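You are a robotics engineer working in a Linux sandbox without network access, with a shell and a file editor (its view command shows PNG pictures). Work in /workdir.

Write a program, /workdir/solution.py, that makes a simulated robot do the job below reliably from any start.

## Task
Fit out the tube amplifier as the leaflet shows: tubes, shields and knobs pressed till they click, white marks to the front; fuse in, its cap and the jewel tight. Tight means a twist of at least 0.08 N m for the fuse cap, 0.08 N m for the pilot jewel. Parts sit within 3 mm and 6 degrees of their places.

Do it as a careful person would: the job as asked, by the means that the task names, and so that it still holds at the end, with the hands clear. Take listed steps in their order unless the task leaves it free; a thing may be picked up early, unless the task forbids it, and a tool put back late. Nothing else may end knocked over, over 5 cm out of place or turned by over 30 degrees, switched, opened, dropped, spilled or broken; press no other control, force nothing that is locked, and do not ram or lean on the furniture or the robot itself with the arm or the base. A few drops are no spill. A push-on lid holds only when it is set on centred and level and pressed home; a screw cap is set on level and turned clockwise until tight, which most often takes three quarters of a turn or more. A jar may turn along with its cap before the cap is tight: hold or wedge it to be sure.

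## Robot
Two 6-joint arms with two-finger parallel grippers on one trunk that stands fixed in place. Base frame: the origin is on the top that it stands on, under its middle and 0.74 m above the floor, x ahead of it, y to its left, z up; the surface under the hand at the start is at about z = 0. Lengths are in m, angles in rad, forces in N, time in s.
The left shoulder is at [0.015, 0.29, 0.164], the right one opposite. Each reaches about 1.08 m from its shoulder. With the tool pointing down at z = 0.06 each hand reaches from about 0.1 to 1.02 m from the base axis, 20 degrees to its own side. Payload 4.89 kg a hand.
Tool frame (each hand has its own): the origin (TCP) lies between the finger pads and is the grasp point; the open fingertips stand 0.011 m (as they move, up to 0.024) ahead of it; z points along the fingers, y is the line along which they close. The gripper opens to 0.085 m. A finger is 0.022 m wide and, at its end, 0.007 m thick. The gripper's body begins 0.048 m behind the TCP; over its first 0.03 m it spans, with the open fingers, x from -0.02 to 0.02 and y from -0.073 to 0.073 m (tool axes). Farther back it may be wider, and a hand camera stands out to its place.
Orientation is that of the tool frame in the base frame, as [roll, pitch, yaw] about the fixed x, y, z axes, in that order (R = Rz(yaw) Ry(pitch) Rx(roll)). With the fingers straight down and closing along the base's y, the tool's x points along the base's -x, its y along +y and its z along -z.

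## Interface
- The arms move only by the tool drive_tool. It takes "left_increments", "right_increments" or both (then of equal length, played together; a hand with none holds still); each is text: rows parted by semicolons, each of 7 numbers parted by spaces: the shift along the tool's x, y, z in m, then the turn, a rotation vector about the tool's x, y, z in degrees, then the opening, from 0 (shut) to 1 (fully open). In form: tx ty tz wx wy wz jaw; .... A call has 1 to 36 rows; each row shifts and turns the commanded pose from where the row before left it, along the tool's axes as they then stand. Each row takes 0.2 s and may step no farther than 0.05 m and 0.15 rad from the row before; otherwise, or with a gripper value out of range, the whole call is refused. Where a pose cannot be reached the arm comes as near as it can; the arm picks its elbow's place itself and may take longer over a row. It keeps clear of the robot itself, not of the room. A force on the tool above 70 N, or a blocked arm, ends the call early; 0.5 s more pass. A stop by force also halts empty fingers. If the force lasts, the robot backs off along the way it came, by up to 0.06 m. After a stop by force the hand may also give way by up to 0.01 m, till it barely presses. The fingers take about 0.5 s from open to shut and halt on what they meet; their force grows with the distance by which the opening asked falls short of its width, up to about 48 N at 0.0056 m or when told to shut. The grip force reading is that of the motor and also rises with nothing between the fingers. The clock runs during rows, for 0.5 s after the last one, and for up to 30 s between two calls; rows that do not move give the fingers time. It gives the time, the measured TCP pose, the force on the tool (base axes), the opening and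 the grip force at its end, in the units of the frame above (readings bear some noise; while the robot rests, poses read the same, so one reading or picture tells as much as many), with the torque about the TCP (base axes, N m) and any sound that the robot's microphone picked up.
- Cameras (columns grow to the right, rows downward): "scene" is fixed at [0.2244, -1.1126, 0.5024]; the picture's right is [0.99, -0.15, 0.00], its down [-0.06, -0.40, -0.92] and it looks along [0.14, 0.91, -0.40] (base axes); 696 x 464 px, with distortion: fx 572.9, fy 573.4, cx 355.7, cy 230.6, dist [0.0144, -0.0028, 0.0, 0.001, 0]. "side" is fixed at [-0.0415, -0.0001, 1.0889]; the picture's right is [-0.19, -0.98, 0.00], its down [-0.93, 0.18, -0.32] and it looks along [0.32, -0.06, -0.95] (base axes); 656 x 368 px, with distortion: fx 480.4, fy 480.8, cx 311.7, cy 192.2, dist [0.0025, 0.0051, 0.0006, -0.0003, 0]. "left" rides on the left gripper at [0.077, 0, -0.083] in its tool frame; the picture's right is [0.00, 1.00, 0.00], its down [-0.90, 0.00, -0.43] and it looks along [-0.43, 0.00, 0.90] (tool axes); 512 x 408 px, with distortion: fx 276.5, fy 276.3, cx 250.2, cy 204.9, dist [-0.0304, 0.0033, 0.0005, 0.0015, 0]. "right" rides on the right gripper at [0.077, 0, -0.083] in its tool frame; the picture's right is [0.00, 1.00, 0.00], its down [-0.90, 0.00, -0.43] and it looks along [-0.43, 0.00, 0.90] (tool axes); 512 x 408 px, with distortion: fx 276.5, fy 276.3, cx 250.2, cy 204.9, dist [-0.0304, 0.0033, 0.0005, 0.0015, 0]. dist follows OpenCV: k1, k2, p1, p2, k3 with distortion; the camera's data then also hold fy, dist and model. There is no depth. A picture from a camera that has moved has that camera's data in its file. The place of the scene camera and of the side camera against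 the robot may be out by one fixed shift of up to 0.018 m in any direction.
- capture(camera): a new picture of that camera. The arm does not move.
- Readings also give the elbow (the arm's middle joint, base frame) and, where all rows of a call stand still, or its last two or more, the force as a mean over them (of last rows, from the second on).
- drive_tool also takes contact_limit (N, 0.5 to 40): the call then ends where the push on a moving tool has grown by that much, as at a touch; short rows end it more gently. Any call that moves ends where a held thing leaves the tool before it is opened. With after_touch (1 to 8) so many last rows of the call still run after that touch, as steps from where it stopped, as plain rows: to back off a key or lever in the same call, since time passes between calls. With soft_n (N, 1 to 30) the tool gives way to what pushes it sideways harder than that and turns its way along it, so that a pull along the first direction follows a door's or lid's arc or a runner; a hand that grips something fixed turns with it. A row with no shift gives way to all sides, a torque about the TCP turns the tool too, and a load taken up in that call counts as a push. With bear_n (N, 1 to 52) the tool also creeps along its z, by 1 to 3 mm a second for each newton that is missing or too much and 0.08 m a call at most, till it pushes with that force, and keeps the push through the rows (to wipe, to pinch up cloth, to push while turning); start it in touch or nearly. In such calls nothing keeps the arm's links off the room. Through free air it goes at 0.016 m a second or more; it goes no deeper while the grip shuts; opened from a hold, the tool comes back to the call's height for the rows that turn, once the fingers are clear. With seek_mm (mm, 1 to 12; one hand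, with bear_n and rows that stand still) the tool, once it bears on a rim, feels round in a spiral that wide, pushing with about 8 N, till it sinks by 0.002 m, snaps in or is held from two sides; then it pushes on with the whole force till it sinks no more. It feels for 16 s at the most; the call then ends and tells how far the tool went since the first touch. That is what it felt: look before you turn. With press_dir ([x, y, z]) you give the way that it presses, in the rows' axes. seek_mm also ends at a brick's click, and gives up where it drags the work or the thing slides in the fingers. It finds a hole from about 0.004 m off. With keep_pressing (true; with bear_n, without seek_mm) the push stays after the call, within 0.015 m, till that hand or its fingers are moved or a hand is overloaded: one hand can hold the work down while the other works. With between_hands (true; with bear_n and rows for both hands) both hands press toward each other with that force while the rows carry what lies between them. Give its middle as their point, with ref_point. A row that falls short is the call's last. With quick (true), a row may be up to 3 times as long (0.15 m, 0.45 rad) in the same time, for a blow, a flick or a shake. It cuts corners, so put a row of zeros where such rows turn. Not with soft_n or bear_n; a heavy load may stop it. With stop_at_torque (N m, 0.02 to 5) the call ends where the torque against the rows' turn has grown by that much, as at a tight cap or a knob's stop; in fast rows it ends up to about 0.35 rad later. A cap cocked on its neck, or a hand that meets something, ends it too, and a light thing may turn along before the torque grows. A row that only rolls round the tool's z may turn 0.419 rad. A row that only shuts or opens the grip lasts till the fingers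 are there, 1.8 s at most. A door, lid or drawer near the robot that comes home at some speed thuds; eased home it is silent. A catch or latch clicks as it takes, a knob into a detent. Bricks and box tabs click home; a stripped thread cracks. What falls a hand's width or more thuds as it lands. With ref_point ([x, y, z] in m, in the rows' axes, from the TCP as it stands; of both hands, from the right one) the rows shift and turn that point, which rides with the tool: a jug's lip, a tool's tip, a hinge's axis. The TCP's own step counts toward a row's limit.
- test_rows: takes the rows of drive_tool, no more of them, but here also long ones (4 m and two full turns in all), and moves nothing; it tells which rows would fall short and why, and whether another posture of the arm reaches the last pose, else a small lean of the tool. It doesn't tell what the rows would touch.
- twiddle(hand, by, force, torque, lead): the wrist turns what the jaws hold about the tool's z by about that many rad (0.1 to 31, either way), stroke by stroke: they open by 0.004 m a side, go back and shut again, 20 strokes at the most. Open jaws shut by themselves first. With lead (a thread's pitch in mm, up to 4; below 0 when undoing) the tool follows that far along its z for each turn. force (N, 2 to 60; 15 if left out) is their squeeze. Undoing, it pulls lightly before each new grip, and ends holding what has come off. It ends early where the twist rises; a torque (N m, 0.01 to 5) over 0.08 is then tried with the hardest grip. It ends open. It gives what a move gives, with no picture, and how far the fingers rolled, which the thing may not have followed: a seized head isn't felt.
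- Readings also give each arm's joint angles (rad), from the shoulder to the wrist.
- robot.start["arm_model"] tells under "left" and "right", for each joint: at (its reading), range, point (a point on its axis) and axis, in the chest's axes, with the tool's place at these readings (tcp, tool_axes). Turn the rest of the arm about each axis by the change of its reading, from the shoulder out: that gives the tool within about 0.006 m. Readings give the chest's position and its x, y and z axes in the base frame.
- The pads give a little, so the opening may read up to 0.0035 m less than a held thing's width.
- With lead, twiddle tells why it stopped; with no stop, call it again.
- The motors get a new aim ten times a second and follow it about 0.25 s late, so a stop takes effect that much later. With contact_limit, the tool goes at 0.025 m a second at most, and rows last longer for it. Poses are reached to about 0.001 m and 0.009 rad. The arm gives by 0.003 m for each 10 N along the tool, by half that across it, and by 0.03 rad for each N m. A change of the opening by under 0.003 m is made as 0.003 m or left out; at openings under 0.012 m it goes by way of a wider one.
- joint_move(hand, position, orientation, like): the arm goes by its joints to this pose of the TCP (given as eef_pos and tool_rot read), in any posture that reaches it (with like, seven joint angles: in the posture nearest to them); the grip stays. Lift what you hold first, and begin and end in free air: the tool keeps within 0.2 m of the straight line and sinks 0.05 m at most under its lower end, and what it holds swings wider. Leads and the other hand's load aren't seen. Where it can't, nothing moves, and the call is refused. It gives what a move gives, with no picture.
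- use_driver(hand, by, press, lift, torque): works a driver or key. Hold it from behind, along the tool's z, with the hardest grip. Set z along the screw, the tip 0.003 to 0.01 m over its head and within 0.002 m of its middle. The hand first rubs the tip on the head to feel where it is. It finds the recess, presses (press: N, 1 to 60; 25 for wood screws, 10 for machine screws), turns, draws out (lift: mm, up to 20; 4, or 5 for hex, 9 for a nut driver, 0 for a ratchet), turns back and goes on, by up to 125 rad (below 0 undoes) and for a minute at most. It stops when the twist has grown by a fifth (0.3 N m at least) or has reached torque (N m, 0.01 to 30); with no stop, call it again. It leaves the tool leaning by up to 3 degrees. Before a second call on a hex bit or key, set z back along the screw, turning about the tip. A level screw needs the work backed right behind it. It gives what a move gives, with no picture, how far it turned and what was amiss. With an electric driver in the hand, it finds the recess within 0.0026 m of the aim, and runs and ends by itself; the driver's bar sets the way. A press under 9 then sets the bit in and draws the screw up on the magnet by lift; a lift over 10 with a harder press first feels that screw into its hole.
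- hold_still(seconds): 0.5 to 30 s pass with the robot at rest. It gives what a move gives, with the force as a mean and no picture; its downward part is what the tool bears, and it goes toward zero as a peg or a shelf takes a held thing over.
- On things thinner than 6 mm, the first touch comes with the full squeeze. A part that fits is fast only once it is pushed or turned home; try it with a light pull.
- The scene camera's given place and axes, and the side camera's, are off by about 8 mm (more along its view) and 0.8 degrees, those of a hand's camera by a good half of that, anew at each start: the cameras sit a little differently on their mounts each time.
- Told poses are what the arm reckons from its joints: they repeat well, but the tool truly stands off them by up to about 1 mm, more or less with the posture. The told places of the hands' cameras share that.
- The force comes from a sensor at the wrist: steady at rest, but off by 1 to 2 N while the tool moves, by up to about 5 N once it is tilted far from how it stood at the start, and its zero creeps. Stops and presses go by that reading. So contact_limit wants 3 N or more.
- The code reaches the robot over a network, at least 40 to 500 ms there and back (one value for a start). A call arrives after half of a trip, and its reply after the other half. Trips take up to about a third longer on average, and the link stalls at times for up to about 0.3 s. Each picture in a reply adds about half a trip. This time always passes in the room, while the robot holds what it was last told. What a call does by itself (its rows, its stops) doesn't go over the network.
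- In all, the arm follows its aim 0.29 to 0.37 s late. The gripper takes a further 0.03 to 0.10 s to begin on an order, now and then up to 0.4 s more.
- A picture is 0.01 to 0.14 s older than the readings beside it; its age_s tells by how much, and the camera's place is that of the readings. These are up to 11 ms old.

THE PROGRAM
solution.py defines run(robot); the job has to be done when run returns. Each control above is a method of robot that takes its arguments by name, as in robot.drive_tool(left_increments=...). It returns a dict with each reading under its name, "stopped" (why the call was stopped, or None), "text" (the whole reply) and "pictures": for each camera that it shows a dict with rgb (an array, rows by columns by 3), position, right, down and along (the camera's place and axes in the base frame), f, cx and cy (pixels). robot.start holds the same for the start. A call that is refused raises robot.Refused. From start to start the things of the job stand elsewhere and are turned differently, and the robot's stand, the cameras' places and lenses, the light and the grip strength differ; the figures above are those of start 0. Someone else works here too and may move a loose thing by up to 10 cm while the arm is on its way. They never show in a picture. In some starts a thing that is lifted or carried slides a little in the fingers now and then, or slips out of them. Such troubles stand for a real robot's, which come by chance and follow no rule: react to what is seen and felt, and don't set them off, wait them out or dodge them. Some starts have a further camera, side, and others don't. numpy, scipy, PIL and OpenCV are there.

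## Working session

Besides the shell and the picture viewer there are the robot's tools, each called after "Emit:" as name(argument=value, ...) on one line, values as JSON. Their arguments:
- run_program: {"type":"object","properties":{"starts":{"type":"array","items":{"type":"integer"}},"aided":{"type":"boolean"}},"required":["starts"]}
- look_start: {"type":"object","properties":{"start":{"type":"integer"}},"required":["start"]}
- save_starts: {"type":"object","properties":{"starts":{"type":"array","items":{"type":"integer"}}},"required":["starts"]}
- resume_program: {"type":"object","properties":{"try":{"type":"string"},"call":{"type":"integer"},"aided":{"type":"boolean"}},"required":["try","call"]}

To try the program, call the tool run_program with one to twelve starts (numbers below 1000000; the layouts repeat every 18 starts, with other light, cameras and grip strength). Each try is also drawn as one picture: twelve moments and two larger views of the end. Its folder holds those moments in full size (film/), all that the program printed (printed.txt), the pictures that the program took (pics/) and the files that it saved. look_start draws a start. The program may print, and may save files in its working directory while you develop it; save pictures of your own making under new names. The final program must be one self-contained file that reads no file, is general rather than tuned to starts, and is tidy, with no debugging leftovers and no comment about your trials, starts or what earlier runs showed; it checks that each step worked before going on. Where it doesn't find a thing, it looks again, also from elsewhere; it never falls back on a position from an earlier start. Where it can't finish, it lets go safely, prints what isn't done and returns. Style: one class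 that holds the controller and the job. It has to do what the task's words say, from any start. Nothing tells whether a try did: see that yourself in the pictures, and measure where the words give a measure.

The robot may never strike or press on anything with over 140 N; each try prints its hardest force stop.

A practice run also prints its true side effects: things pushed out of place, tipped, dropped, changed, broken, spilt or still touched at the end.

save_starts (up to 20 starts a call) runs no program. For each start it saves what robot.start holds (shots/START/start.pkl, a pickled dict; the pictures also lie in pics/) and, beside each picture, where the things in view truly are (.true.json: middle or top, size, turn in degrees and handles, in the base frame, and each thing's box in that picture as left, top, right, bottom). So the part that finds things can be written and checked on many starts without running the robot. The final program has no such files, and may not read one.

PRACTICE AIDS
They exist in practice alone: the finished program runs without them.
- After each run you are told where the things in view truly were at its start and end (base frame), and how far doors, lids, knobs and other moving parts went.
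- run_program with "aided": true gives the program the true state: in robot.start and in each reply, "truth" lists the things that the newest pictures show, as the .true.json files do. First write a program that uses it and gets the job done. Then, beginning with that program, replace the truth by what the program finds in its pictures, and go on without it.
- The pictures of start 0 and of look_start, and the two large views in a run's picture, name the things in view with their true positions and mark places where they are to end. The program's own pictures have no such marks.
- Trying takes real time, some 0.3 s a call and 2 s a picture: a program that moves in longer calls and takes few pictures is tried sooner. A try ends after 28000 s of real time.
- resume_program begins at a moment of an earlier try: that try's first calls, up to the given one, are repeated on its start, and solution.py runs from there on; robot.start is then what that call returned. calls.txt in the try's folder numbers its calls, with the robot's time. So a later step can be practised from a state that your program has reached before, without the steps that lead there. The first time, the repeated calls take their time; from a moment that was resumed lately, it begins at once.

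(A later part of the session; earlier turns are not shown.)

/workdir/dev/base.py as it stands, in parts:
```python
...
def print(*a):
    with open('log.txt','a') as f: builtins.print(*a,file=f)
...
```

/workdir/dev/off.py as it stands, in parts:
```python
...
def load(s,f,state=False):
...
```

Emit:
run_program(starts=[236,237,238,239,240,241,242,243,244,245,246,247])

```text
start 236: the program ran to its end; ended at 1685 s after 977 calls; force stops 0; side effects: none; picture: runs/045_start236/film.png
truly, at the start (base frame, m): rectifier tube middle [0.26, 0.255, 0.052], turned -40.0 degrees; power tube middle [0.39, 0.255, 0.06], turned -150.0 degrees; power tube middle [0.325, 0.255, 0.06], turned -65.0 degrees; preamp tube middle [0.39, 0.185, 0.04], turned -90.0 degrees; tube shield middle [0.424, -0.292, 0.027], turned 104.0 degrees; preamp tube middle [0.325, 0.185, 0.04], turned -90.0 degrees; tube shield middle [0.359, -0.275, 0.04], turned -90.0 degrees; preamp tube middle [0.26, 0.185, 0.04], turned -90.0 degrees; tube shield middle [0.293, -0.275, 0.04], turned -90.0 degrees; fuse cap middle [0.41, -0.38, 0.025], turned -124.0 degrees; pilot jewel middle [0.457, -0.344, 0.023], turned -69.0 degrees; amplifier knob middle [0.225, -0.275, 0.022], turned -55.0 degrees; amplifier knob middle [0.324, -0.368, 0.022], turned -68.0 degrees; amplifier knob middle [0.249, -0.35, 0.022], turned -20.0 degrees; amplifier knob middle [0.188, -0.35, 0.022], turned -110.0 degrees; amplifier leaflet middle [0.585, -0.44, 0.133], turned -90.0 degrees
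truly, at the end (base frame, m): glass fuse middle [0.304, 0.08, 0.09], turned -89.0 degrees; rectifier tube middle [0.368, 0.004, 0.105], turned -90.0 degrees; power tube middle [0.368, -0.108, 0.113], turned -89.0 degrees; power tube middle [0.368, -0.052, 0.113], turned -89.0 degrees; preamp tube middle [0.31, -0.108, 0.096], turned -125.0 degrees; tube shield middle [0.31, 0.004, 0.102], turned -76.0 degrees; preamp tube middle [0.31, -0.052, 0.096], turned -78.0 degrees; tube shield middle [0.31, -0.052, 0.102], turned -134.0 degrees; preamp tube middle [0.31, 0.004, 0.096], turned -90.0 degrees; tube shield middle [0.31, -0.108, 0.102], turned -90.0 degrees; fuse cap middle [0.304, 0.08, 0.098], turned -124.0 degrees; pilot jewel middle [0.304, -0.184, 0.08], turned -70.0 degrees; amplifier knob middle [0.252, -0.021, 0.079], turned -90.0 degrees; amplifier knob middle [0.252, -0.083, 0.079], turned -90.0 degrees; amplifier knob middle [0.252, -0.145, 0.079], turned -90.0 degrees; amplifier knob middle [0.252, 0.041, 0.079], turned -90.0 degrees
Looking again, since the fingers missed the knob.
The amplifier is fitted out.

start 237: the program ran to its end; ended at 1469 s after 989 calls; force stops 0; side effects: none; picture: runs/045_start237/film.png
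truly, at the start (base frame, m): glass fuse middle [0.195, 0.235, 0.028], turned -90.0 degrees; rectifier tube middle [0.26, 0.305, 0.052], turned -40.0 degrees; power tube middle [0.39, 0.305, 0.06], turned -150.0 degrees; power tube middle [0.325, 0.305, 0.06], turned -65.0 degrees; preamp tube middle [0.39, 0.235, 0.04], turned -90.0 degrees; tube shield middle [0.425, -0.225, 0.04], turned -90.0 degrees; preamp tube middle [0.325, 0.235, 0.04], turned -90.0 degrees; tube shield middle [0.359, -0.225, 0.04], turned -90.0 degrees; preamp tube middle [0.26, 0.235, 0.04], turned -90.0 degrees; tube shield middle [0.293, -0.225, 0.04], turned -90.0 degrees; fuse cap middle [0.348, -0.372, 0.01], turned 176.0 degrees; pilot jewel middle [0.444, -0.295, 0.023], turned 40.0 degrees; amplifier knob middle [0.218, -0.241, 0.022], turned 81.0 degrees; amplifier knob middle [0.304, -0.318, 0.022], turned -37.0 degrees; amplifier knob middle [0.249, -0.3, 0.022], turned -20.0 degrees; amplifier knob middle [0.188, -0.3, 0.022], turned -110.0 degrees
truly, at the end (base frame, m): glass fuse middle [0.303, 0.131, 0.09], turned -37.0 degrees; rectifier tube middle [0.367, 0.055, 0.105], turned -90.0 degrees; power tube middle [0.367, -0.057, 0.113], turned -88.0 degrees; power tube middle [0.367, -0.001, 0.113], turned -90.0 degrees; preamp tube middle [0.309, -0.057, 0.096], turned -125.0 degrees; tube shield middle [0.309, 0.055, 0.102], turned -88.0 degrees; preamp tube middle [0.309, -0.001, 0.096], turned -76.0 degrees; tube shield middle [0.309, -0.001, 0.102], turned -135.0 degrees; preamp tube middle [0.309, 0.055, 0.096], turned -90.0 degrees; tube shield middle [0.309, -0.057, 0.102], turned -90.0 degrees; fuse cap middle [0.303, 0.131, 0.098], turned -109.0 degrees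; pilot jewel middle [0.303, -0.133, 0.08], turned 39.0 degrees; amplifier knob middle [0.251, 0.03, 0.079], turned -88.0 degrees; amplifier knob middle [0.251, -0.094, 0.079], turned -90.0 degrees; amplifier knob middle [0.251, -0.032, 0.079], turned -88.0 degrees; amplifier knob middle [0.251, 0.092, 0.079], turned -90.0 degrees
The amplifier is fitted out.

start 238: the program ran to its end; ended at 1416 s after 857 calls; force stops 0; side effects: none; picture: runs/045_start238/film.png
truly, at the start (base frame, m): rectifier tube middle [0.31, 0.255, 0.052], turned -40.0 degrees; power tube middle [0.44, 0.255, 0.06], turned -150.0 degrees; power tube middle [0.375, 0.255, 0.06], turned -65.0 degrees; preamp tube middle [0.44, 0.185, 0.04], turned -90.0 degrees; tube shield middle [0.475, -0.275, 0.04], turned -90.0 degrees; preamp tube middle [0.375, 0.185, 0.04], turned -90.0 degrees; tube shield middle [0.409, -0.275, 0.04], turned -90.0 degrees; preamp tube middle [0.31, 0.185, 0.04], turned -90.0 degrees; tube shield middle [0.343, -0.275, 0.04], turned -90.0 degrees; fuse cap middle [0.504, -0.389, 0.025], turned -123.0 degrees; pilot jewel middle [0.38, -0.394, 0.023], turned -1.0 degrees; amplifier knob middle [0.275, -0.275, 0.022], turned -55.0 degrees; amplifier knob middle [0.36, -0.35, 0.022], turned -140.0 degrees; amplifier knob middle [0.299, -0.35, 0.022], turned -20.0 degrees; amplifier knob middle [0.238, -0.35, 0.022], turned -110.0 degrees; amplifier leaflet middle [0.635, -0.44, 0.133], turned -90.0 degrees
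truly, at the end (base frame, m): glass fuse middle [0.353, 0.083, 0.09], turned -90.0 degrees; rectifier tube middle [0.417, 0.007, 0.105], turned -90.0 degrees; power tube middle [0.417, -0.105, 0.113], turned -89.0 degrees; power tube middle [0.417, -0.049, 0.113], turned -90.0 degrees; preamp tube middle [0.359, -0.105, 0.096], turned -121.0 degrees; tube shield middle [0.359, 0.007, 0.102], turned -88.0 degrees; preamp tube middle [0.359, -0.049, 0.096], turned -73.0 degrees; tube shield middle [0.359, -0.049, 0.102], turned -135.0 degrees; preamp tube middle [0.359, 0.007, 0.096], turned -90.0 degrees; tube shield middle [0.359, -0.105, 0.102], turned -89.0 degrees; fuse cap middle [0.353, 0.083, 0.098], turned -122.0 degrees; pilot jewel middle [0.353, -0.181, 0.08], turned 16.0 degrees; amplifier knob middle [0.301, -0.018, 0.079], turned -90.0 degrees; amplifier knob middle [0.301, -0.142, 0.079], turned -90.0 degrees; amplifier knob middle [0.301, -0.08, 0.079], turned -89.0 degrees; amplifier knob middle [0.301, 0.044, 0.079], turned -89.0 degrees
Looking again, since the fingers missed the knob.
The amplifier is fitted out.

start 239: the program ran to its end; ended at 1405 s after 956 calls; force stops 0; side effects: none; picture: runs/045_start239/film.png
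truly, at the start (base frame, m): rectifier tube middle [0.26, 0.305, 0.052], turned -40.0 degrees; power tube middle [0.39, 0.305, 0.06], turned -150.0 degrees; power tube middle [0.325, 0.305, 0.06], turned -65.0 degrees; preamp tube middle [0.39, 0.235, 0.04], turned -90.0 degrees; tube shield middle [0.425, -0.225, 0.04], turned -90.0 degrees; preamp tube middle [0.325, 0.235, 0.04], turned -90.0 degrees; tube shield middle [0.359, -0.225, 0.04], turned -90.0 degrees; preamp tube middle [0.26, 0.235, 0.04], turned -90.0 degrees; tube shield middle [0.293, -0.225, 0.04], turned -90.0 degrees; fuse cap middle [0.443, -0.348, 0.025], turned 88.0 degrees; pilot jewel middle [0.369, -0.282, 0.023], turned -64.0 degrees; amplifier knob middle [0.212, -0.211, 0.022], turned -52.0 degrees; amplifier knob middle [0.31, -0.3, 0.022], turned -140.0 degrees; amplifier knob middle [0.249, -0.3, 0.022], turned -20.0 degrees; amplifier knob middle [0.188, -0.3, 0.022], turned -110.0 degrees; amplifier leaflet middle [0.585, -0.39, 0.133], turned -90.0 degrees
truly, at the end (base frame, m): glass fuse middle [0.303, 0.132, 0.09], turned -165.0 degrees; rectifier tube middle [0.367, 0.056, 0.105], turned -90.0 degrees; power tube middle [0.367, -0.056, 0.113], turned -90.0 degrees; power tube middle [0.367, 0.0, 0.113], turned -91.0 degrees; preamp tube middle [0.309, -0.056, 0.096], turned -121.0 degrees; tube shield middle [0.309, 0.056, 0.102], turned -90.0 degrees; preamp tube middle [0.309, 0.0, 0.096], turned -78.0 degrees; tube shield middle [0.309, 0.0, 0.102], turned -136.0 degrees; preamp tube middle [0.309, 0.056, 0.096], turned -102.0 degrees; tube shield middle [0.309, -0.056, 0.102], turned -89.0 degrees; fuse cap middle [0.303, 0.132, 0.098], turned 56.0 degrees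; pilot jewel middle [0.303, -0.132, 0.08], turned -73.0 degrees; amplifier knob middle [0.251, 0.031, 0.079], turned -92.0 degrees; amplifier knob middle [0.251, -0.031, 0.079], turned -92.0 degrees; amplifier knob middle [0.251, -0.093, 0.079], turned -92.0 degrees; amplifier knob middle [0.251, 0.093, 0.079], turned -89.0 degrees
Looking again, since the fingers missed the shield.
Looking again, since a move was stopped: stopped in row 11 (right hand): the held thing left the tool; the commanded pose is now the measured one.
The amplifier is fitted out.

start 240: the program ran to its end; ended at 1589 s after 978 calls; force stops 0; side effects: none; picture: runs/045_start240/film.png
truly, at the start (base frame, m): rectifier tube middle [0.26, 0.355, 0.052], turned -40.0 degrees; power tube middle [0.39, 0.355, 0.06], turned -150.0 degrees; power tube middle [0.325, 0.355, 0.06], turned -65.0 degrees; preamp tube middle [0.39, 0.285, 0.04], turned -90.0 degrees; tube shield middle [0.425, -0.175, 0.04], turned -90.0 degrees; preamp tube middle [0.325, 0.285, 0.04], turned -90.0 degrees; tube shield middle [0.359, -0.175, 0.04], turned -90.0 degrees; preamp tube middle [0.26, 0.285, 0.04], turned -90.0 degrees; tube shield middle [0.312, -0.182, 0.027], turned 0.0 degrees; fuse cap middle [0.352, -0.225, 0.025], turned -91.0 degrees; pilot jewel middle [0.408, -0.334, 0.011], turned 180.0 degrees; amplifier knob middle [0.225, -0.175, 0.022], turned -55.0 degrees; amplifier knob middle [0.31, -0.25, 0.022], turned -140.0 degrees; amplifier knob middle [0.249, -0.25, 0.022], turned -20.0 degrees; amplifier knob middle [0.188, -0.263, 0.022], turned -64.0 degrees; amplifier leaflet middle [0.585, -0.34, 0.133], turned -90.0 degrees
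truly, at the end (base frame, m): glass fuse middle [0.303, 0.182, 0.09], turned -30.0 degrees; rectifier tube middle [0.367, 0.106, 0.105], turned -91.0 degrees; power tube middle [0.366, -0.006, 0.113], turned -88.0 degrees; power tube middle [0.366, 0.05, 0.113], turned -89.0 degrees; preamp tube middle [0.308, -0.006, 0.096], turned -122.0 degrees; tube shield middle [0.309, 0.106, 0.102], turned -90.0 degrees; preamp tube middle [0.308, 0.05, 0.096], turned -75.0 degrees; tube shield middle [0.308, 0.05, 0.102], turned -71.0 degrees; preamp tube middle [0.309, 0.106, 0.096], turned -90.0 degrees; tube shield middle [0.308, -0.006, 0.102], turned -47.0 degrees; fuse cap middle [0.303, 0.182, 0.098], turned -90.0 degrees; pilot jewel middle [0.302, -0.082, 0.08], turned 120.0 degrees; amplifier knob middle [0.251, 0.081, 0.079], turned -92.0 degrees; amplifier knob middle [0.25, -0.043, 0.079], turned -91.0 degrees; amplifier knob middle [0.25, 0.019, 0.079], turned -91.0 degrees; amplifier knob middle [0.251, 0.143, 0.079], turned -90.0 degrees
Looking again, since the fingers missed the shield.
Looking again, since the fingers missed the fuse.
The amplifier is fitted out.

start 241: the program ran to its end; ended at 1413 s after 919 calls; force stops 0; side effects: none; picture: runs/045_start241/film.png
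truly, at the start (base frame, m): glass fuse middle [0.195, 0.235, 0.028], turned -90.0 degrees; rectifier tube middle [0.26, 0.305, 0.052], turned -40.0 degrees; power tube middle [0.39, 0.305, 0.06], turned -150.0 degrees; power tube middle [0.325, 0.305, 0.06], turned -65.0 degrees; preamp tube middle [0.39, 0.235, 0.04], turned -90.0 degrees; tube shield middle [0.425, -0.225, 0.04], turned -90.0 degrees; preamp tube middle [0.325, 0.235, 0.04], turned -90.0 degrees; tube shield middle [0.359, -0.225, 0.04], turned -90.0 degrees; preamp tube middle [0.26, 0.235, 0.04], turned -90.0 degrees; tube shield middle [0.293, -0.225, 0.04], turned -90.0 degrees; fuse cap middle [0.367, -0.3, 0.025], turned -90.0 degrees; pilot jewel middle [0.329, -0.348, 0.023], turned -111.0 degrees; amplifier knob middle [0.225, -0.225, 0.022], turned -55.0 degrees; amplifier knob middle [0.31, -0.3, 0.022], turned -140.0 degrees; amplifier knob middle [0.249, -0.3, 0.022], turned -20.0 degrees; amplifier knob middle [0.188, -0.3, 0.022], turned -110.0 degrees
truly, at the end (base frame, m): glass fuse middle [0.303, 0.131, 0.09], turned -90.0 degrees; rectifier tube middle [0.367, 0.056, 0.105], turned -91.0 degrees; power tube middle [0.367, -0.056, 0.113], turned -89.0 degrees; power tube middle [0.367, 0.0, 0.113], turned -90.0 degrees; preamp tube middle [0.309, -0.056, 0.096], turned -121.0 degrees; tube shield middle [0.309, 0.056, 0.102], turned -89.0 degrees; preamp tube middle [0.309, 0.0, 0.096], turned -76.0 degrees; tube shield middle [0.309, 0.0, 0.102], turned -135.0 degrees; preamp tube middle [0.309, 0.056, 0.096], turned -91.0 degrees; tube shield middle [0.309, -0.056, 0.102], turned -90.0 degrees; fuse cap middle [0.303, 0.131, 0.098], turned -90.0 degrees; pilot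 jewel middle [0.303, -0.133, 0.08], turned -96.0 degrees; amplifier knob middle [0.251, 0.03, 0.079], turned -89.0 degrees; amplifier knob middle [0.251, -0.094, 0.079], turned -91.0 degrees; amplifier knob middle [0.251, -0.032, 0.079], turned -92.0 degrees; amplifier knob middle [0.251, 0.092, 0.079], turned -90.0 degrees
The amplifier is fitted out.

start 242: the program ran to its end; ended at 1350 s after 893 calls; force stops 0; side effects: none; picture: runs/045_start242/film.png
truly, at the start (base frame, m): rectifier tube middle [0.31, 0.255, 0.052], turned -40.0 degrees; power tube middle [0.44, 0.255, 0.06], turned -150.0 degrees; power tube middle [0.375, 0.255, 0.06], turned -65.0 degrees; preamp tube middle [0.44, 0.185, 0.04], turned -90.0 degrees; tube shield middle [0.475, -0.275, 0.04], turned -90.0 degrees; preamp tube middle [0.375, 0.185, 0.04], turned -90.0 degrees; tube shield middle [0.409, -0.275, 0.04], turned -90.0 degrees; preamp tube middle [0.31, 0.185, 0.04], turned -90.0 degrees; tube shield middle [0.343, -0.275, 0.04], turned -90.0 degrees; fuse cap middle [0.363, -0.395, 0.025], turned 18.0 degrees; pilot jewel middle [0.403, -0.459, 0.01], turned 3.0 degrees; amplifier knob middle [0.267, -0.256, 0.022], turned 29.0 degrees; amplifier knob middle [0.36, -0.35, 0.022], turned -140.0 degrees; amplifier knob middle [0.299, -0.35, 0.022], turned -20.0 degrees; amplifier knob middle [0.236, -0.362, 0.022], turned -38.0 degrees; amplifier leaflet middle [0.644, -0.458, 0.133], turned -90.0 degrees
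truly, at the end (base frame, m): glass fuse middle [0.352, 0.083, 0.09], turned -91.0 degrees; rectifier tube middle [0.416, 0.007, 0.105], turned -90.0 degrees; power tube middle [0.416, -0.105, 0.113], turned -90.0 degrees; power tube middle [0.416, -0.049, 0.113], turned -90.0 degrees; preamp tube middle [0.358, -0.105, 0.096], turned -120.0 degrees; tube shield middle [0.358, 0.007, 0.102], turned -90.0 degrees; preamp tube middle [0.358, -0.049, 0.096], turned -76.0 degrees; tube shield middle [0.358, -0.049, 0.102], turned -136.0 degrees; preamp tube middle [0.358, 0.007, 0.096], turned -90.0 degrees; tube shield middle [0.358, -0.105, 0.102], turned -91.0 degrees; fuse cap middle [0.352, 0.083, 0.098], turned 63.0 degrees; pilot jewel middle [0.352, -0.181, 0.08], turned 130.0 degrees; amplifier knob middle [0.3, -0.018, 0.079], turned -88.0 degrees; amplifier knob middle [0.3, -0.142, 0.079], turned -89.0 degrees; amplifier knob middle [0.3, -0.08, 0.079], turned -89.0 degrees; amplifier knob middle [0.3, 0.044, 0.079], turned -89.0 degrees
The amplifier is fitted out.

start 243: the program ran to its end; ended at 1599 s after 1001 calls; force stops 0; side effects: none; picture: runs/045_start243/film.png
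truly, at the start (base frame, m): rectifier tube middle [0.26, 0.305, 0.052], turned -40.0 degrees; power tube middle [0.39, 0.305, 0.06], turned -150.0 degrees; power tube middle [0.325, 0.305, 0.06], turned -65.0 degrees; preamp tube middle [0.39, 0.235, 0.04], turned -90.0 degrees; tube shield middle [0.425, -0.225, 0.04], turned -90.0 degrees; preamp tube middle [0.325, 0.235, 0.04], turned -90.0 degrees; tube shield middle [0.359, -0.225, 0.04], turned -90.0 degrees; preamp tube middle [0.26, 0.235, 0.04], turned -90.0 degrees; tube shield middle [0.301, -0.232, 0.027], turned -42.0 degrees; fuse cap middle [0.414, -0.265, 0.025], turned -179.0 degrees; pilot jewel middle [0.377, -0.394, 0.011], turned 31.0 degrees; amplifier knob middle [0.225, -0.225, 0.022], turned -55.0 degrees; amplifier knob middle [0.31, -0.3, 0.022], turned -140.0 degrees; amplifier knob middle [0.249, -0.3, 0.022], turned -20.0 degrees; amplifier knob middle [0.188, -0.3, 0.022], turned -110.0 degrees; amplifier leaflet middle [0.585, -0.39, 0.133], turned -90.0 degrees
truly, at the end (base frame, m): glass fuse middle [0.303, 0.132, 0.09], turned -91.0 degrees; rectifier tube middle [0.367, 0.056, 0.105], turned -90.0 degrees; power tube middle [0.367, -0.056, 0.113], turned -90.0 degrees; power tube middle [0.367, 0.0, 0.113], turned -89.0 degrees; preamp tube middle [0.309, -0.056, 0.096], turned -121.0 degrees; tube shield middle [0.309, 0.056, 0.102], turned -89.0 degrees; preamp tube middle [0.309, 0.0, 0.096], turned -75.0 degrees; tube shield middle [0.309, 0.0, 0.102], turned -137.0 degrees; preamp tube middle [0.309, 0.056, 0.096], turned -90.0 degrees; tube shield middle [0.309, -0.056, 0.102], turned 107.0 degrees; fuse cap middle [0.303, 0.132, 0.098], turned -179.0 degrees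; pilot jewel middle [0.303, -0.132, 0.08], turned -87.0 degrees; amplifier knob middle [0.251, 0.031, 0.079], turned -91.0 degrees; amplifier knob middle [0.251, -0.093, 0.079], turned -91.0 degrees; amplifier knob middle [0.251, -0.031, 0.079], turned -90.0 degrees; amplifier knob middle [0.251, 0.093, 0.079], turned -90.0 degrees
The amplifier is fitted out.

start 244: the program ran to its end; ended at 1618 s after 1006 calls; force stops 0; side effects: none; picture: runs/045_start244/film.png
truly, at the start (base frame, m): rectifier tube middle [0.26, 0.355, 0.052], turned -40.0 degrees; power tube middle [0.39, 0.355, 0.06], turned -150.0 degrees; power tube middle [0.325, 0.355, 0.06], turned -65.0 degrees; preamp tube middle [0.39, 0.285, 0.04], turned -90.0 degrees; tube shield middle [0.425, -0.175, 0.04], turned -90.0 degrees; preamp tube middle [0.325, 0.285, 0.04], turned -90.0 degrees; tube shield middle [0.359, -0.175, 0.04], turned -90.0 degrees; preamp tube middle [0.26, 0.285, 0.04], turned -90.0 degrees; tube shield middle [0.293, -0.175, 0.04], turned -90.0 degrees; fuse cap middle [0.422, -0.325, 0.01], turned -4.0 degrees; pilot jewel middle [0.414, -0.228, 0.023], turned -72.0 degrees; amplifier knob middle [0.21, -0.166, 0.022], turned 95.0 degrees; amplifier knob middle [0.326, -0.241, 0.022], turned 68.0 degrees; amplifier knob middle [0.249, -0.25, 0.022], turned -20.0 degrees; amplifier knob middle [0.188, -0.25, 0.022], turned -110.0 degrees; tube amplifier chassis middle [0.31, 0.05, 0.07], turned -90.0 degrees
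truly, at the end (base frame, m): glass fuse middle [0.303, 0.183, 0.09], turned -157.0 degrees; rectifier tube middle [0.366, 0.107, 0.105], turned -90.0 degrees; power tube middle [0.366, -0.005, 0.113], turned -89.0 degrees; power tube middle [0.366, 0.051, 0.113], turned -90.0 degrees; preamp tube middle [0.308, -0.005, 0.096], turned -122.0 degrees; tube shield middle [0.308, 0.107, 0.102], turned -90.0 degrees; preamp tube middle [0.308, 0.051, 0.096], turned -75.0 degrees; tube shield middle [0.308, 0.051, 0.102], turned -136.0 degrees; preamp tube middle [0.308, 0.107, 0.096], turned -90.0 degrees; tube shield middle [0.308, -0.005, 0.102], turned -91.0 degrees; fuse cap middle [0.302, 0.183, 0.098], turned -100.0 degrees; pilot jewel middle [0.302, -0.081, 0.08], turned -87.0 degrees; amplifier knob middle [0.25, 0.082, 0.079], turned -89.0 degrees; amplifier knob middle [0.25, -0.042, 0.079], turned -88.0 degrees; amplifier knob middle [0.25, 0.02, 0.079], turned -87.0 degrees; amplifier knob middle [0.25, 0.144, 0.079], turned -89.0 degrees
Looking again, since the fuse cap met nothing to rest on.
The amplifier is fitted out.

start 245: the program ran to its end; ended at 1375 s after 873 calls; force stops 0; side effects: none; picture: runs/045_start245/film.png
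truly, at the start (base frame, m): rectifier tube middle [0.26, 0.305, 0.052], turned -40.0 degrees; power tube middle [0.39, 0.305, 0.06], turned -150.0 degrees; power tube middle [0.325, 0.305, 0.06], turned -65.0 degrees; preamp tube middle [0.39, 0.235, 0.04], turned -90.0 degrees; tube shield middle [0.425, -0.225, 0.04], turned -90.0 degrees; preamp tube middle [0.325, 0.235, 0.04], turned -90.0 degrees; tube shield middle [0.359, -0.225, 0.04], turned -90.0 degrees; preamp tube middle [0.26, 0.235, 0.04], turned -90.0 degrees; tube shield middle [0.293, -0.225, 0.04], turned -90.0 degrees; fuse cap middle [0.453, -0.338, 0.025], turned 100.0 degrees; pilot jewel middle [0.398, -0.415, 0.01], turned -5.0 degrees; amplifier knob middle [0.24, -0.22, 0.022], turned 13.0 degrees; amplifier knob middle [0.31, -0.3, 0.022], turned -140.0 degrees; amplifier knob middle [0.249, -0.3, 0.022], turned -20.0 degrees; amplifier knob middle [0.188, -0.3, 0.022], turned -110.0 degrees; amplifier leaflet middle [0.585, -0.39, 0.133], turned -90.0 degrees
truly, at the end (base frame, m): glass fuse middle [0.303, 0.133, 0.09], turned -90.0 degrees; rectifier tube middle [0.367, 0.057, 0.105], turned -91.0 degrees; power tube middle [0.367, -0.055, 0.113], turned -88.0 degrees; power tube middle [0.367, 0.001, 0.113], turned -89.0 degrees; preamp tube middle [0.309, -0.055, 0.096], turned -121.0 degrees; tube shield middle [0.309, 0.057, 0.102], turned -89.0 degrees; preamp tube middle [0.309, 0.001, 0.096], turned -76.0 degrees; tube shield middle [0.309, 0.001, 0.102], turned -135.0 degrees; preamp tube middle [0.309, 0.057, 0.096], turned -90.0 degrees; tube shield middle [0.309, -0.055, 0.102], turned -90.0 degrees; fuse cap middle [0.303, 0.133, 0.098], turned 101.0 degrees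; pilot jewel middle [0.303, -0.131, 0.08], turned 72.0 degrees; amplifier knob middle [0.251, -0.092, 0.079], turned -90.0 degrees; amplifier knob middle [0.251, -0.03, 0.079], turned -90.0 degrees; amplifier knob middle [0.251, 0.032, 0.079], turned -89.0 degrees; amplifier knob middle [0.251, 0.094, 0.079], turned -90.0 degrees
Looking again, since the fingers missed the knob.
The amplifier is fitted out.

start 246: the program ran to its end; ended at 1323 s after 909 calls; force stops 0; side effects: none; picture: runs/045_start246/film.png
truly, at the start (base frame, m): glass fuse middle [0.245, 0.335, 0.028], turned -90.0 degrees; rectifier tube middle [0.31, 0.405, 0.052], turned -40.0 degrees; power tube middle [0.44, 0.405, 0.06], turned -150.0 degrees; power tube middle [0.375, 0.405, 0.06], turned -65.0 degrees; preamp tube middle [0.44, 0.335, 0.04], turned -90.0 degrees; tube shield middle [0.492, -0.144, 0.027], turned 73.0 degrees; preamp tube middle [0.375, 0.335, 0.04], turned -90.0 degrees; tube shield middle [0.409, -0.125, 0.04], turned -90.0 degrees; preamp tube middle [0.31, 0.335, 0.04], turned -90.0 degrees; tube shield middle [0.343, -0.125, 0.04], turned -90.0 degrees; fuse cap middle [0.512, -0.233, 0.025], turned 124.0 degrees; pilot jewel middle [0.44, -0.306, 0.01], turned 168.0 degrees; amplifier knob middle [0.275, -0.125, 0.022], turned -55.0 degrees; amplifier knob middle [0.374, -0.191, 0.022], turned -111.0 degrees; amplifier knob middle [0.299, -0.2, 0.022], turned -20.0 degrees; amplifier knob middle [0.238, -0.2, 0.022], turned -110.0 degrees
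truly, at the end (base frame, m): glass fuse middle [0.353, 0.232, 0.09], turned -90.0 degrees; rectifier tube middle [0.417, 0.156, 0.105], turned -91.0 degrees; power tube middle [0.417, 0.044, 0.113], turned -90.0 degrees; power tube middle [0.417, 0.1, 0.113], turned -90.0 degrees; preamp tube middle [0.359, 0.044, 0.096], turned -120.0 degrees; tube shield middle [0.359, 0.156, 0.102], turned -15.0 degrees; preamp tube middle [0.359, 0.1, 0.096], turned -76.0 degrees; tube shield middle [0.359, 0.1, 0.102], turned -138.0 degrees; preamp tube middle [0.359, 0.156, 0.096], turned -90.0 degrees; tube shield middle [0.359, 0.044, 0.102], turned -89.0 degrees; fuse cap middle [0.353, 0.232, 0.098], turned 124.0 degrees; pilot jewel middle [0.352, -0.032, 0.08], turned 24.0 degrees; amplifier knob middle [0.301, 0.131, 0.079], turned -90.0 degrees; amplifier knob middle [0.301, 0.007, 0.079], turned -90.0 degrees; amplifier knob middle [0.301, 0.069, 0.079], turned -91.0 degrees; amplifier knob middle [0.301, 0.193, 0.079], turned -89.0 degrees
The amplifier is fitted out.

start 247: the program ran to its end; ended at 1603 s after 932 calls; force stops 0; side effects: none; picture: runs/045_start247/film.png
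truly, at the start (base frame, m): rectifier tube middle [0.26, 0.205, 0.052], turned -40.0 degrees; power tube middle [0.39, 0.205, 0.06], turned -150.0 degrees; power tube middle [0.325, 0.205, 0.06], turned -65.0 degrees; preamp tube middle [0.39, 0.135, 0.04], turned -90.0 degrees; tube shield middle [0.425, -0.325, 0.04], turned -90.0 degrees; preamp tube middle [0.325, 0.135, 0.04], turned -90.0 degrees; tube shield middle [0.37, -0.342, 0.027], turned -66.0 degrees; preamp tube middle [0.26, 0.135, 0.04], turned -90.0 degrees; tube shield middle [0.293, -0.325, 0.04], turned -90.0 degrees; fuse cap middle [0.332, -0.479, 0.01], turned 174.0 degrees; pilot jewel middle [0.465, -0.384, 0.023], turned 93.0 degrees; amplifier knob middle [0.244, -0.339, 0.022], turned -59.0 degrees; amplifier knob middle [0.31, -0.4, 0.022], turned -140.0 degrees; amplifier knob middle [0.249, -0.4, 0.022], turned -20.0 degrees; amplifier knob middle [0.188, -0.4, 0.022], turned -110.0 degrees; amplifier leaflet middle [0.585, -0.49, 0.133], turned -90.0 degrees
truly, at the end (base frame, m): glass fuse middle [0.303, 0.03, 0.09], turned 122.0 degrees; rectifier tube middle [0.367, -0.045, 0.105], turned -91.0 degrees; power tube middle [0.367, -0.157, 0.113], turned -90.0 degrees; power tube middle [0.367, -0.101, 0.113], turned -90.0 degrees; preamp tube middle [0.309, -0.157, 0.096], turned -123.0 degrees; tube shield middle [0.309, -0.045, 0.102], turned -89.0 degrees; preamp tube middle [0.309, -0.101, 0.096], turned -77.0 degrees; tube shield middle [0.309, -0.101, 0.102], turned 172.0 degrees; preamp tube middle [0.309, -0.045, 0.096], turned -90.0 degrees; tube shield middle [0.309, -0.157, 0.102], turned -90.0 degrees; fuse cap middle [0.303, 0.031, 0.098], turned -49.0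 degrees; pilot jewel middle [0.303, -0.233, 0.08], turned 93.0 degrees; amplifier knob middle [0.251, -0.07, 0.079], turned -90.0 degrees; amplifier knob middle [0.251, -0.194, 0.079], turned -89.0 degrees; amplifier knob middle [0.251, -0.132, 0.079], turned -91.0 degrees; amplifier knob middle [0.251, -0.008, 0.079], turned -88.0 degrees
The amplifier is fitted out.
```

```bash
cd /workdir/dev; cat > a.py <<'E'
import json,glob,numpy as np,cv2,os
from PIL import Image
rows=[]
for st,hand,which in ((236,'right',1),(238,'right',1),(239,'right',1),(239,'right',2),(240,'right',1),(240,'left',1),(244,'right',1),(245,'right',1)):
    fs=sorted(glob.glob('../runs/045_start%d/pics/*%s.json'%(st,hand)),key=lambda f:int(os.path.basename(f).split('_')[0]))
    J=[json.load(open(f)) for f in fs]; P=np.array([j['position'] for j in J])
    hi=[i for i in range(1,len(J)) if abs(P[i,2]-.432)<.012 and J[i]['along'][2]<-.99]
    print(st,hand,[os.path.basename(fs[i])[:4] for i in hi])
    if len(hi)<=which: continue
    ims=[]
    for i in (hi[which-1],hi[which]-1,hi[which]):
        im=np.array(Image.open(fs[i][:-5]+'.png').convert('RGB'))
        im=im[60:300,106:406].copy(); cv2.putText(im,'%d #%s'%(st,os.path.basename(fs[i]).split('_')[0]),(4,14),0,.5,(255,255,0),1); ims.append(im)
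    rows.append(np.hstack(ims))
rows+=[rows[0]*0]*(len(rows)%2)
Image.fromarray(np.vstack([np.hstack(rows[i:i+2]) for i in range(0,len(rows),2)])).save('/tmp/m.png')
E
rm -f /tmp/m.png; python a.py
```

```text
236 right ['324_', '917_']
238 right ['292_', '750_']
239 right ['282_', '309_', '889_']
239 right ['282_', '309_', '889_']
240 right ['283_', '307_']
240 left ['024_', '506_']
244 right ['302_', '494_']
245 right ['266_', '744_']
```

View /tmp/m.png

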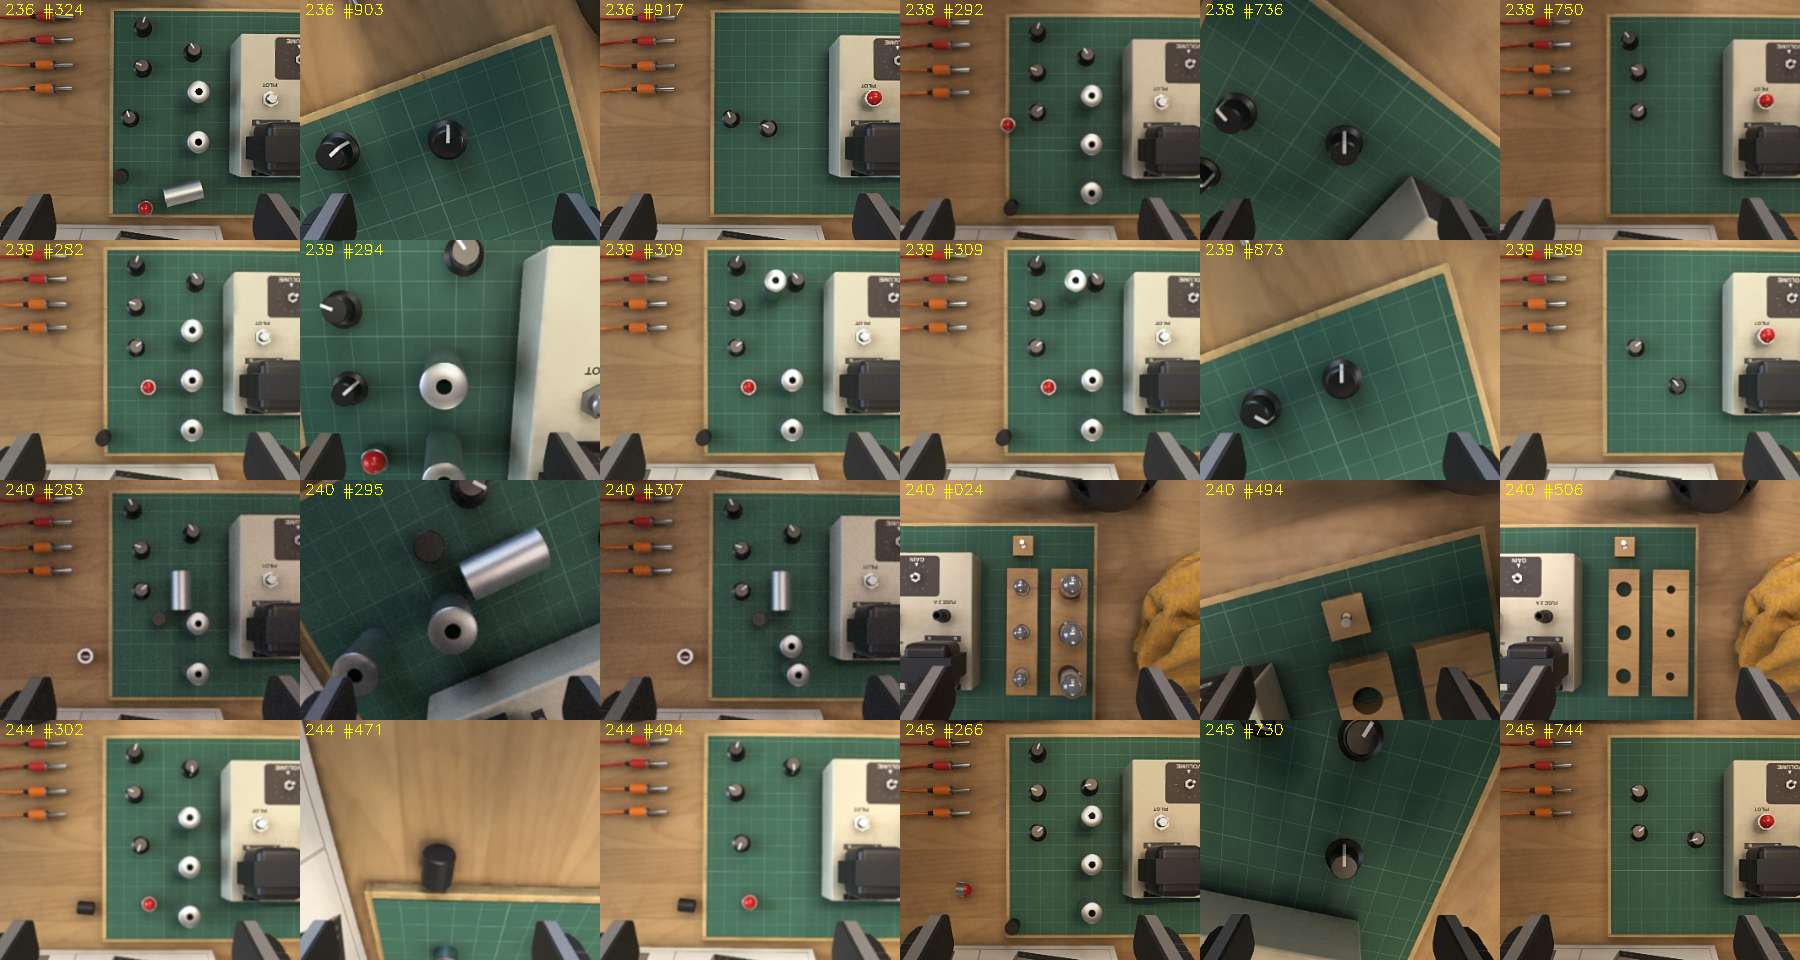

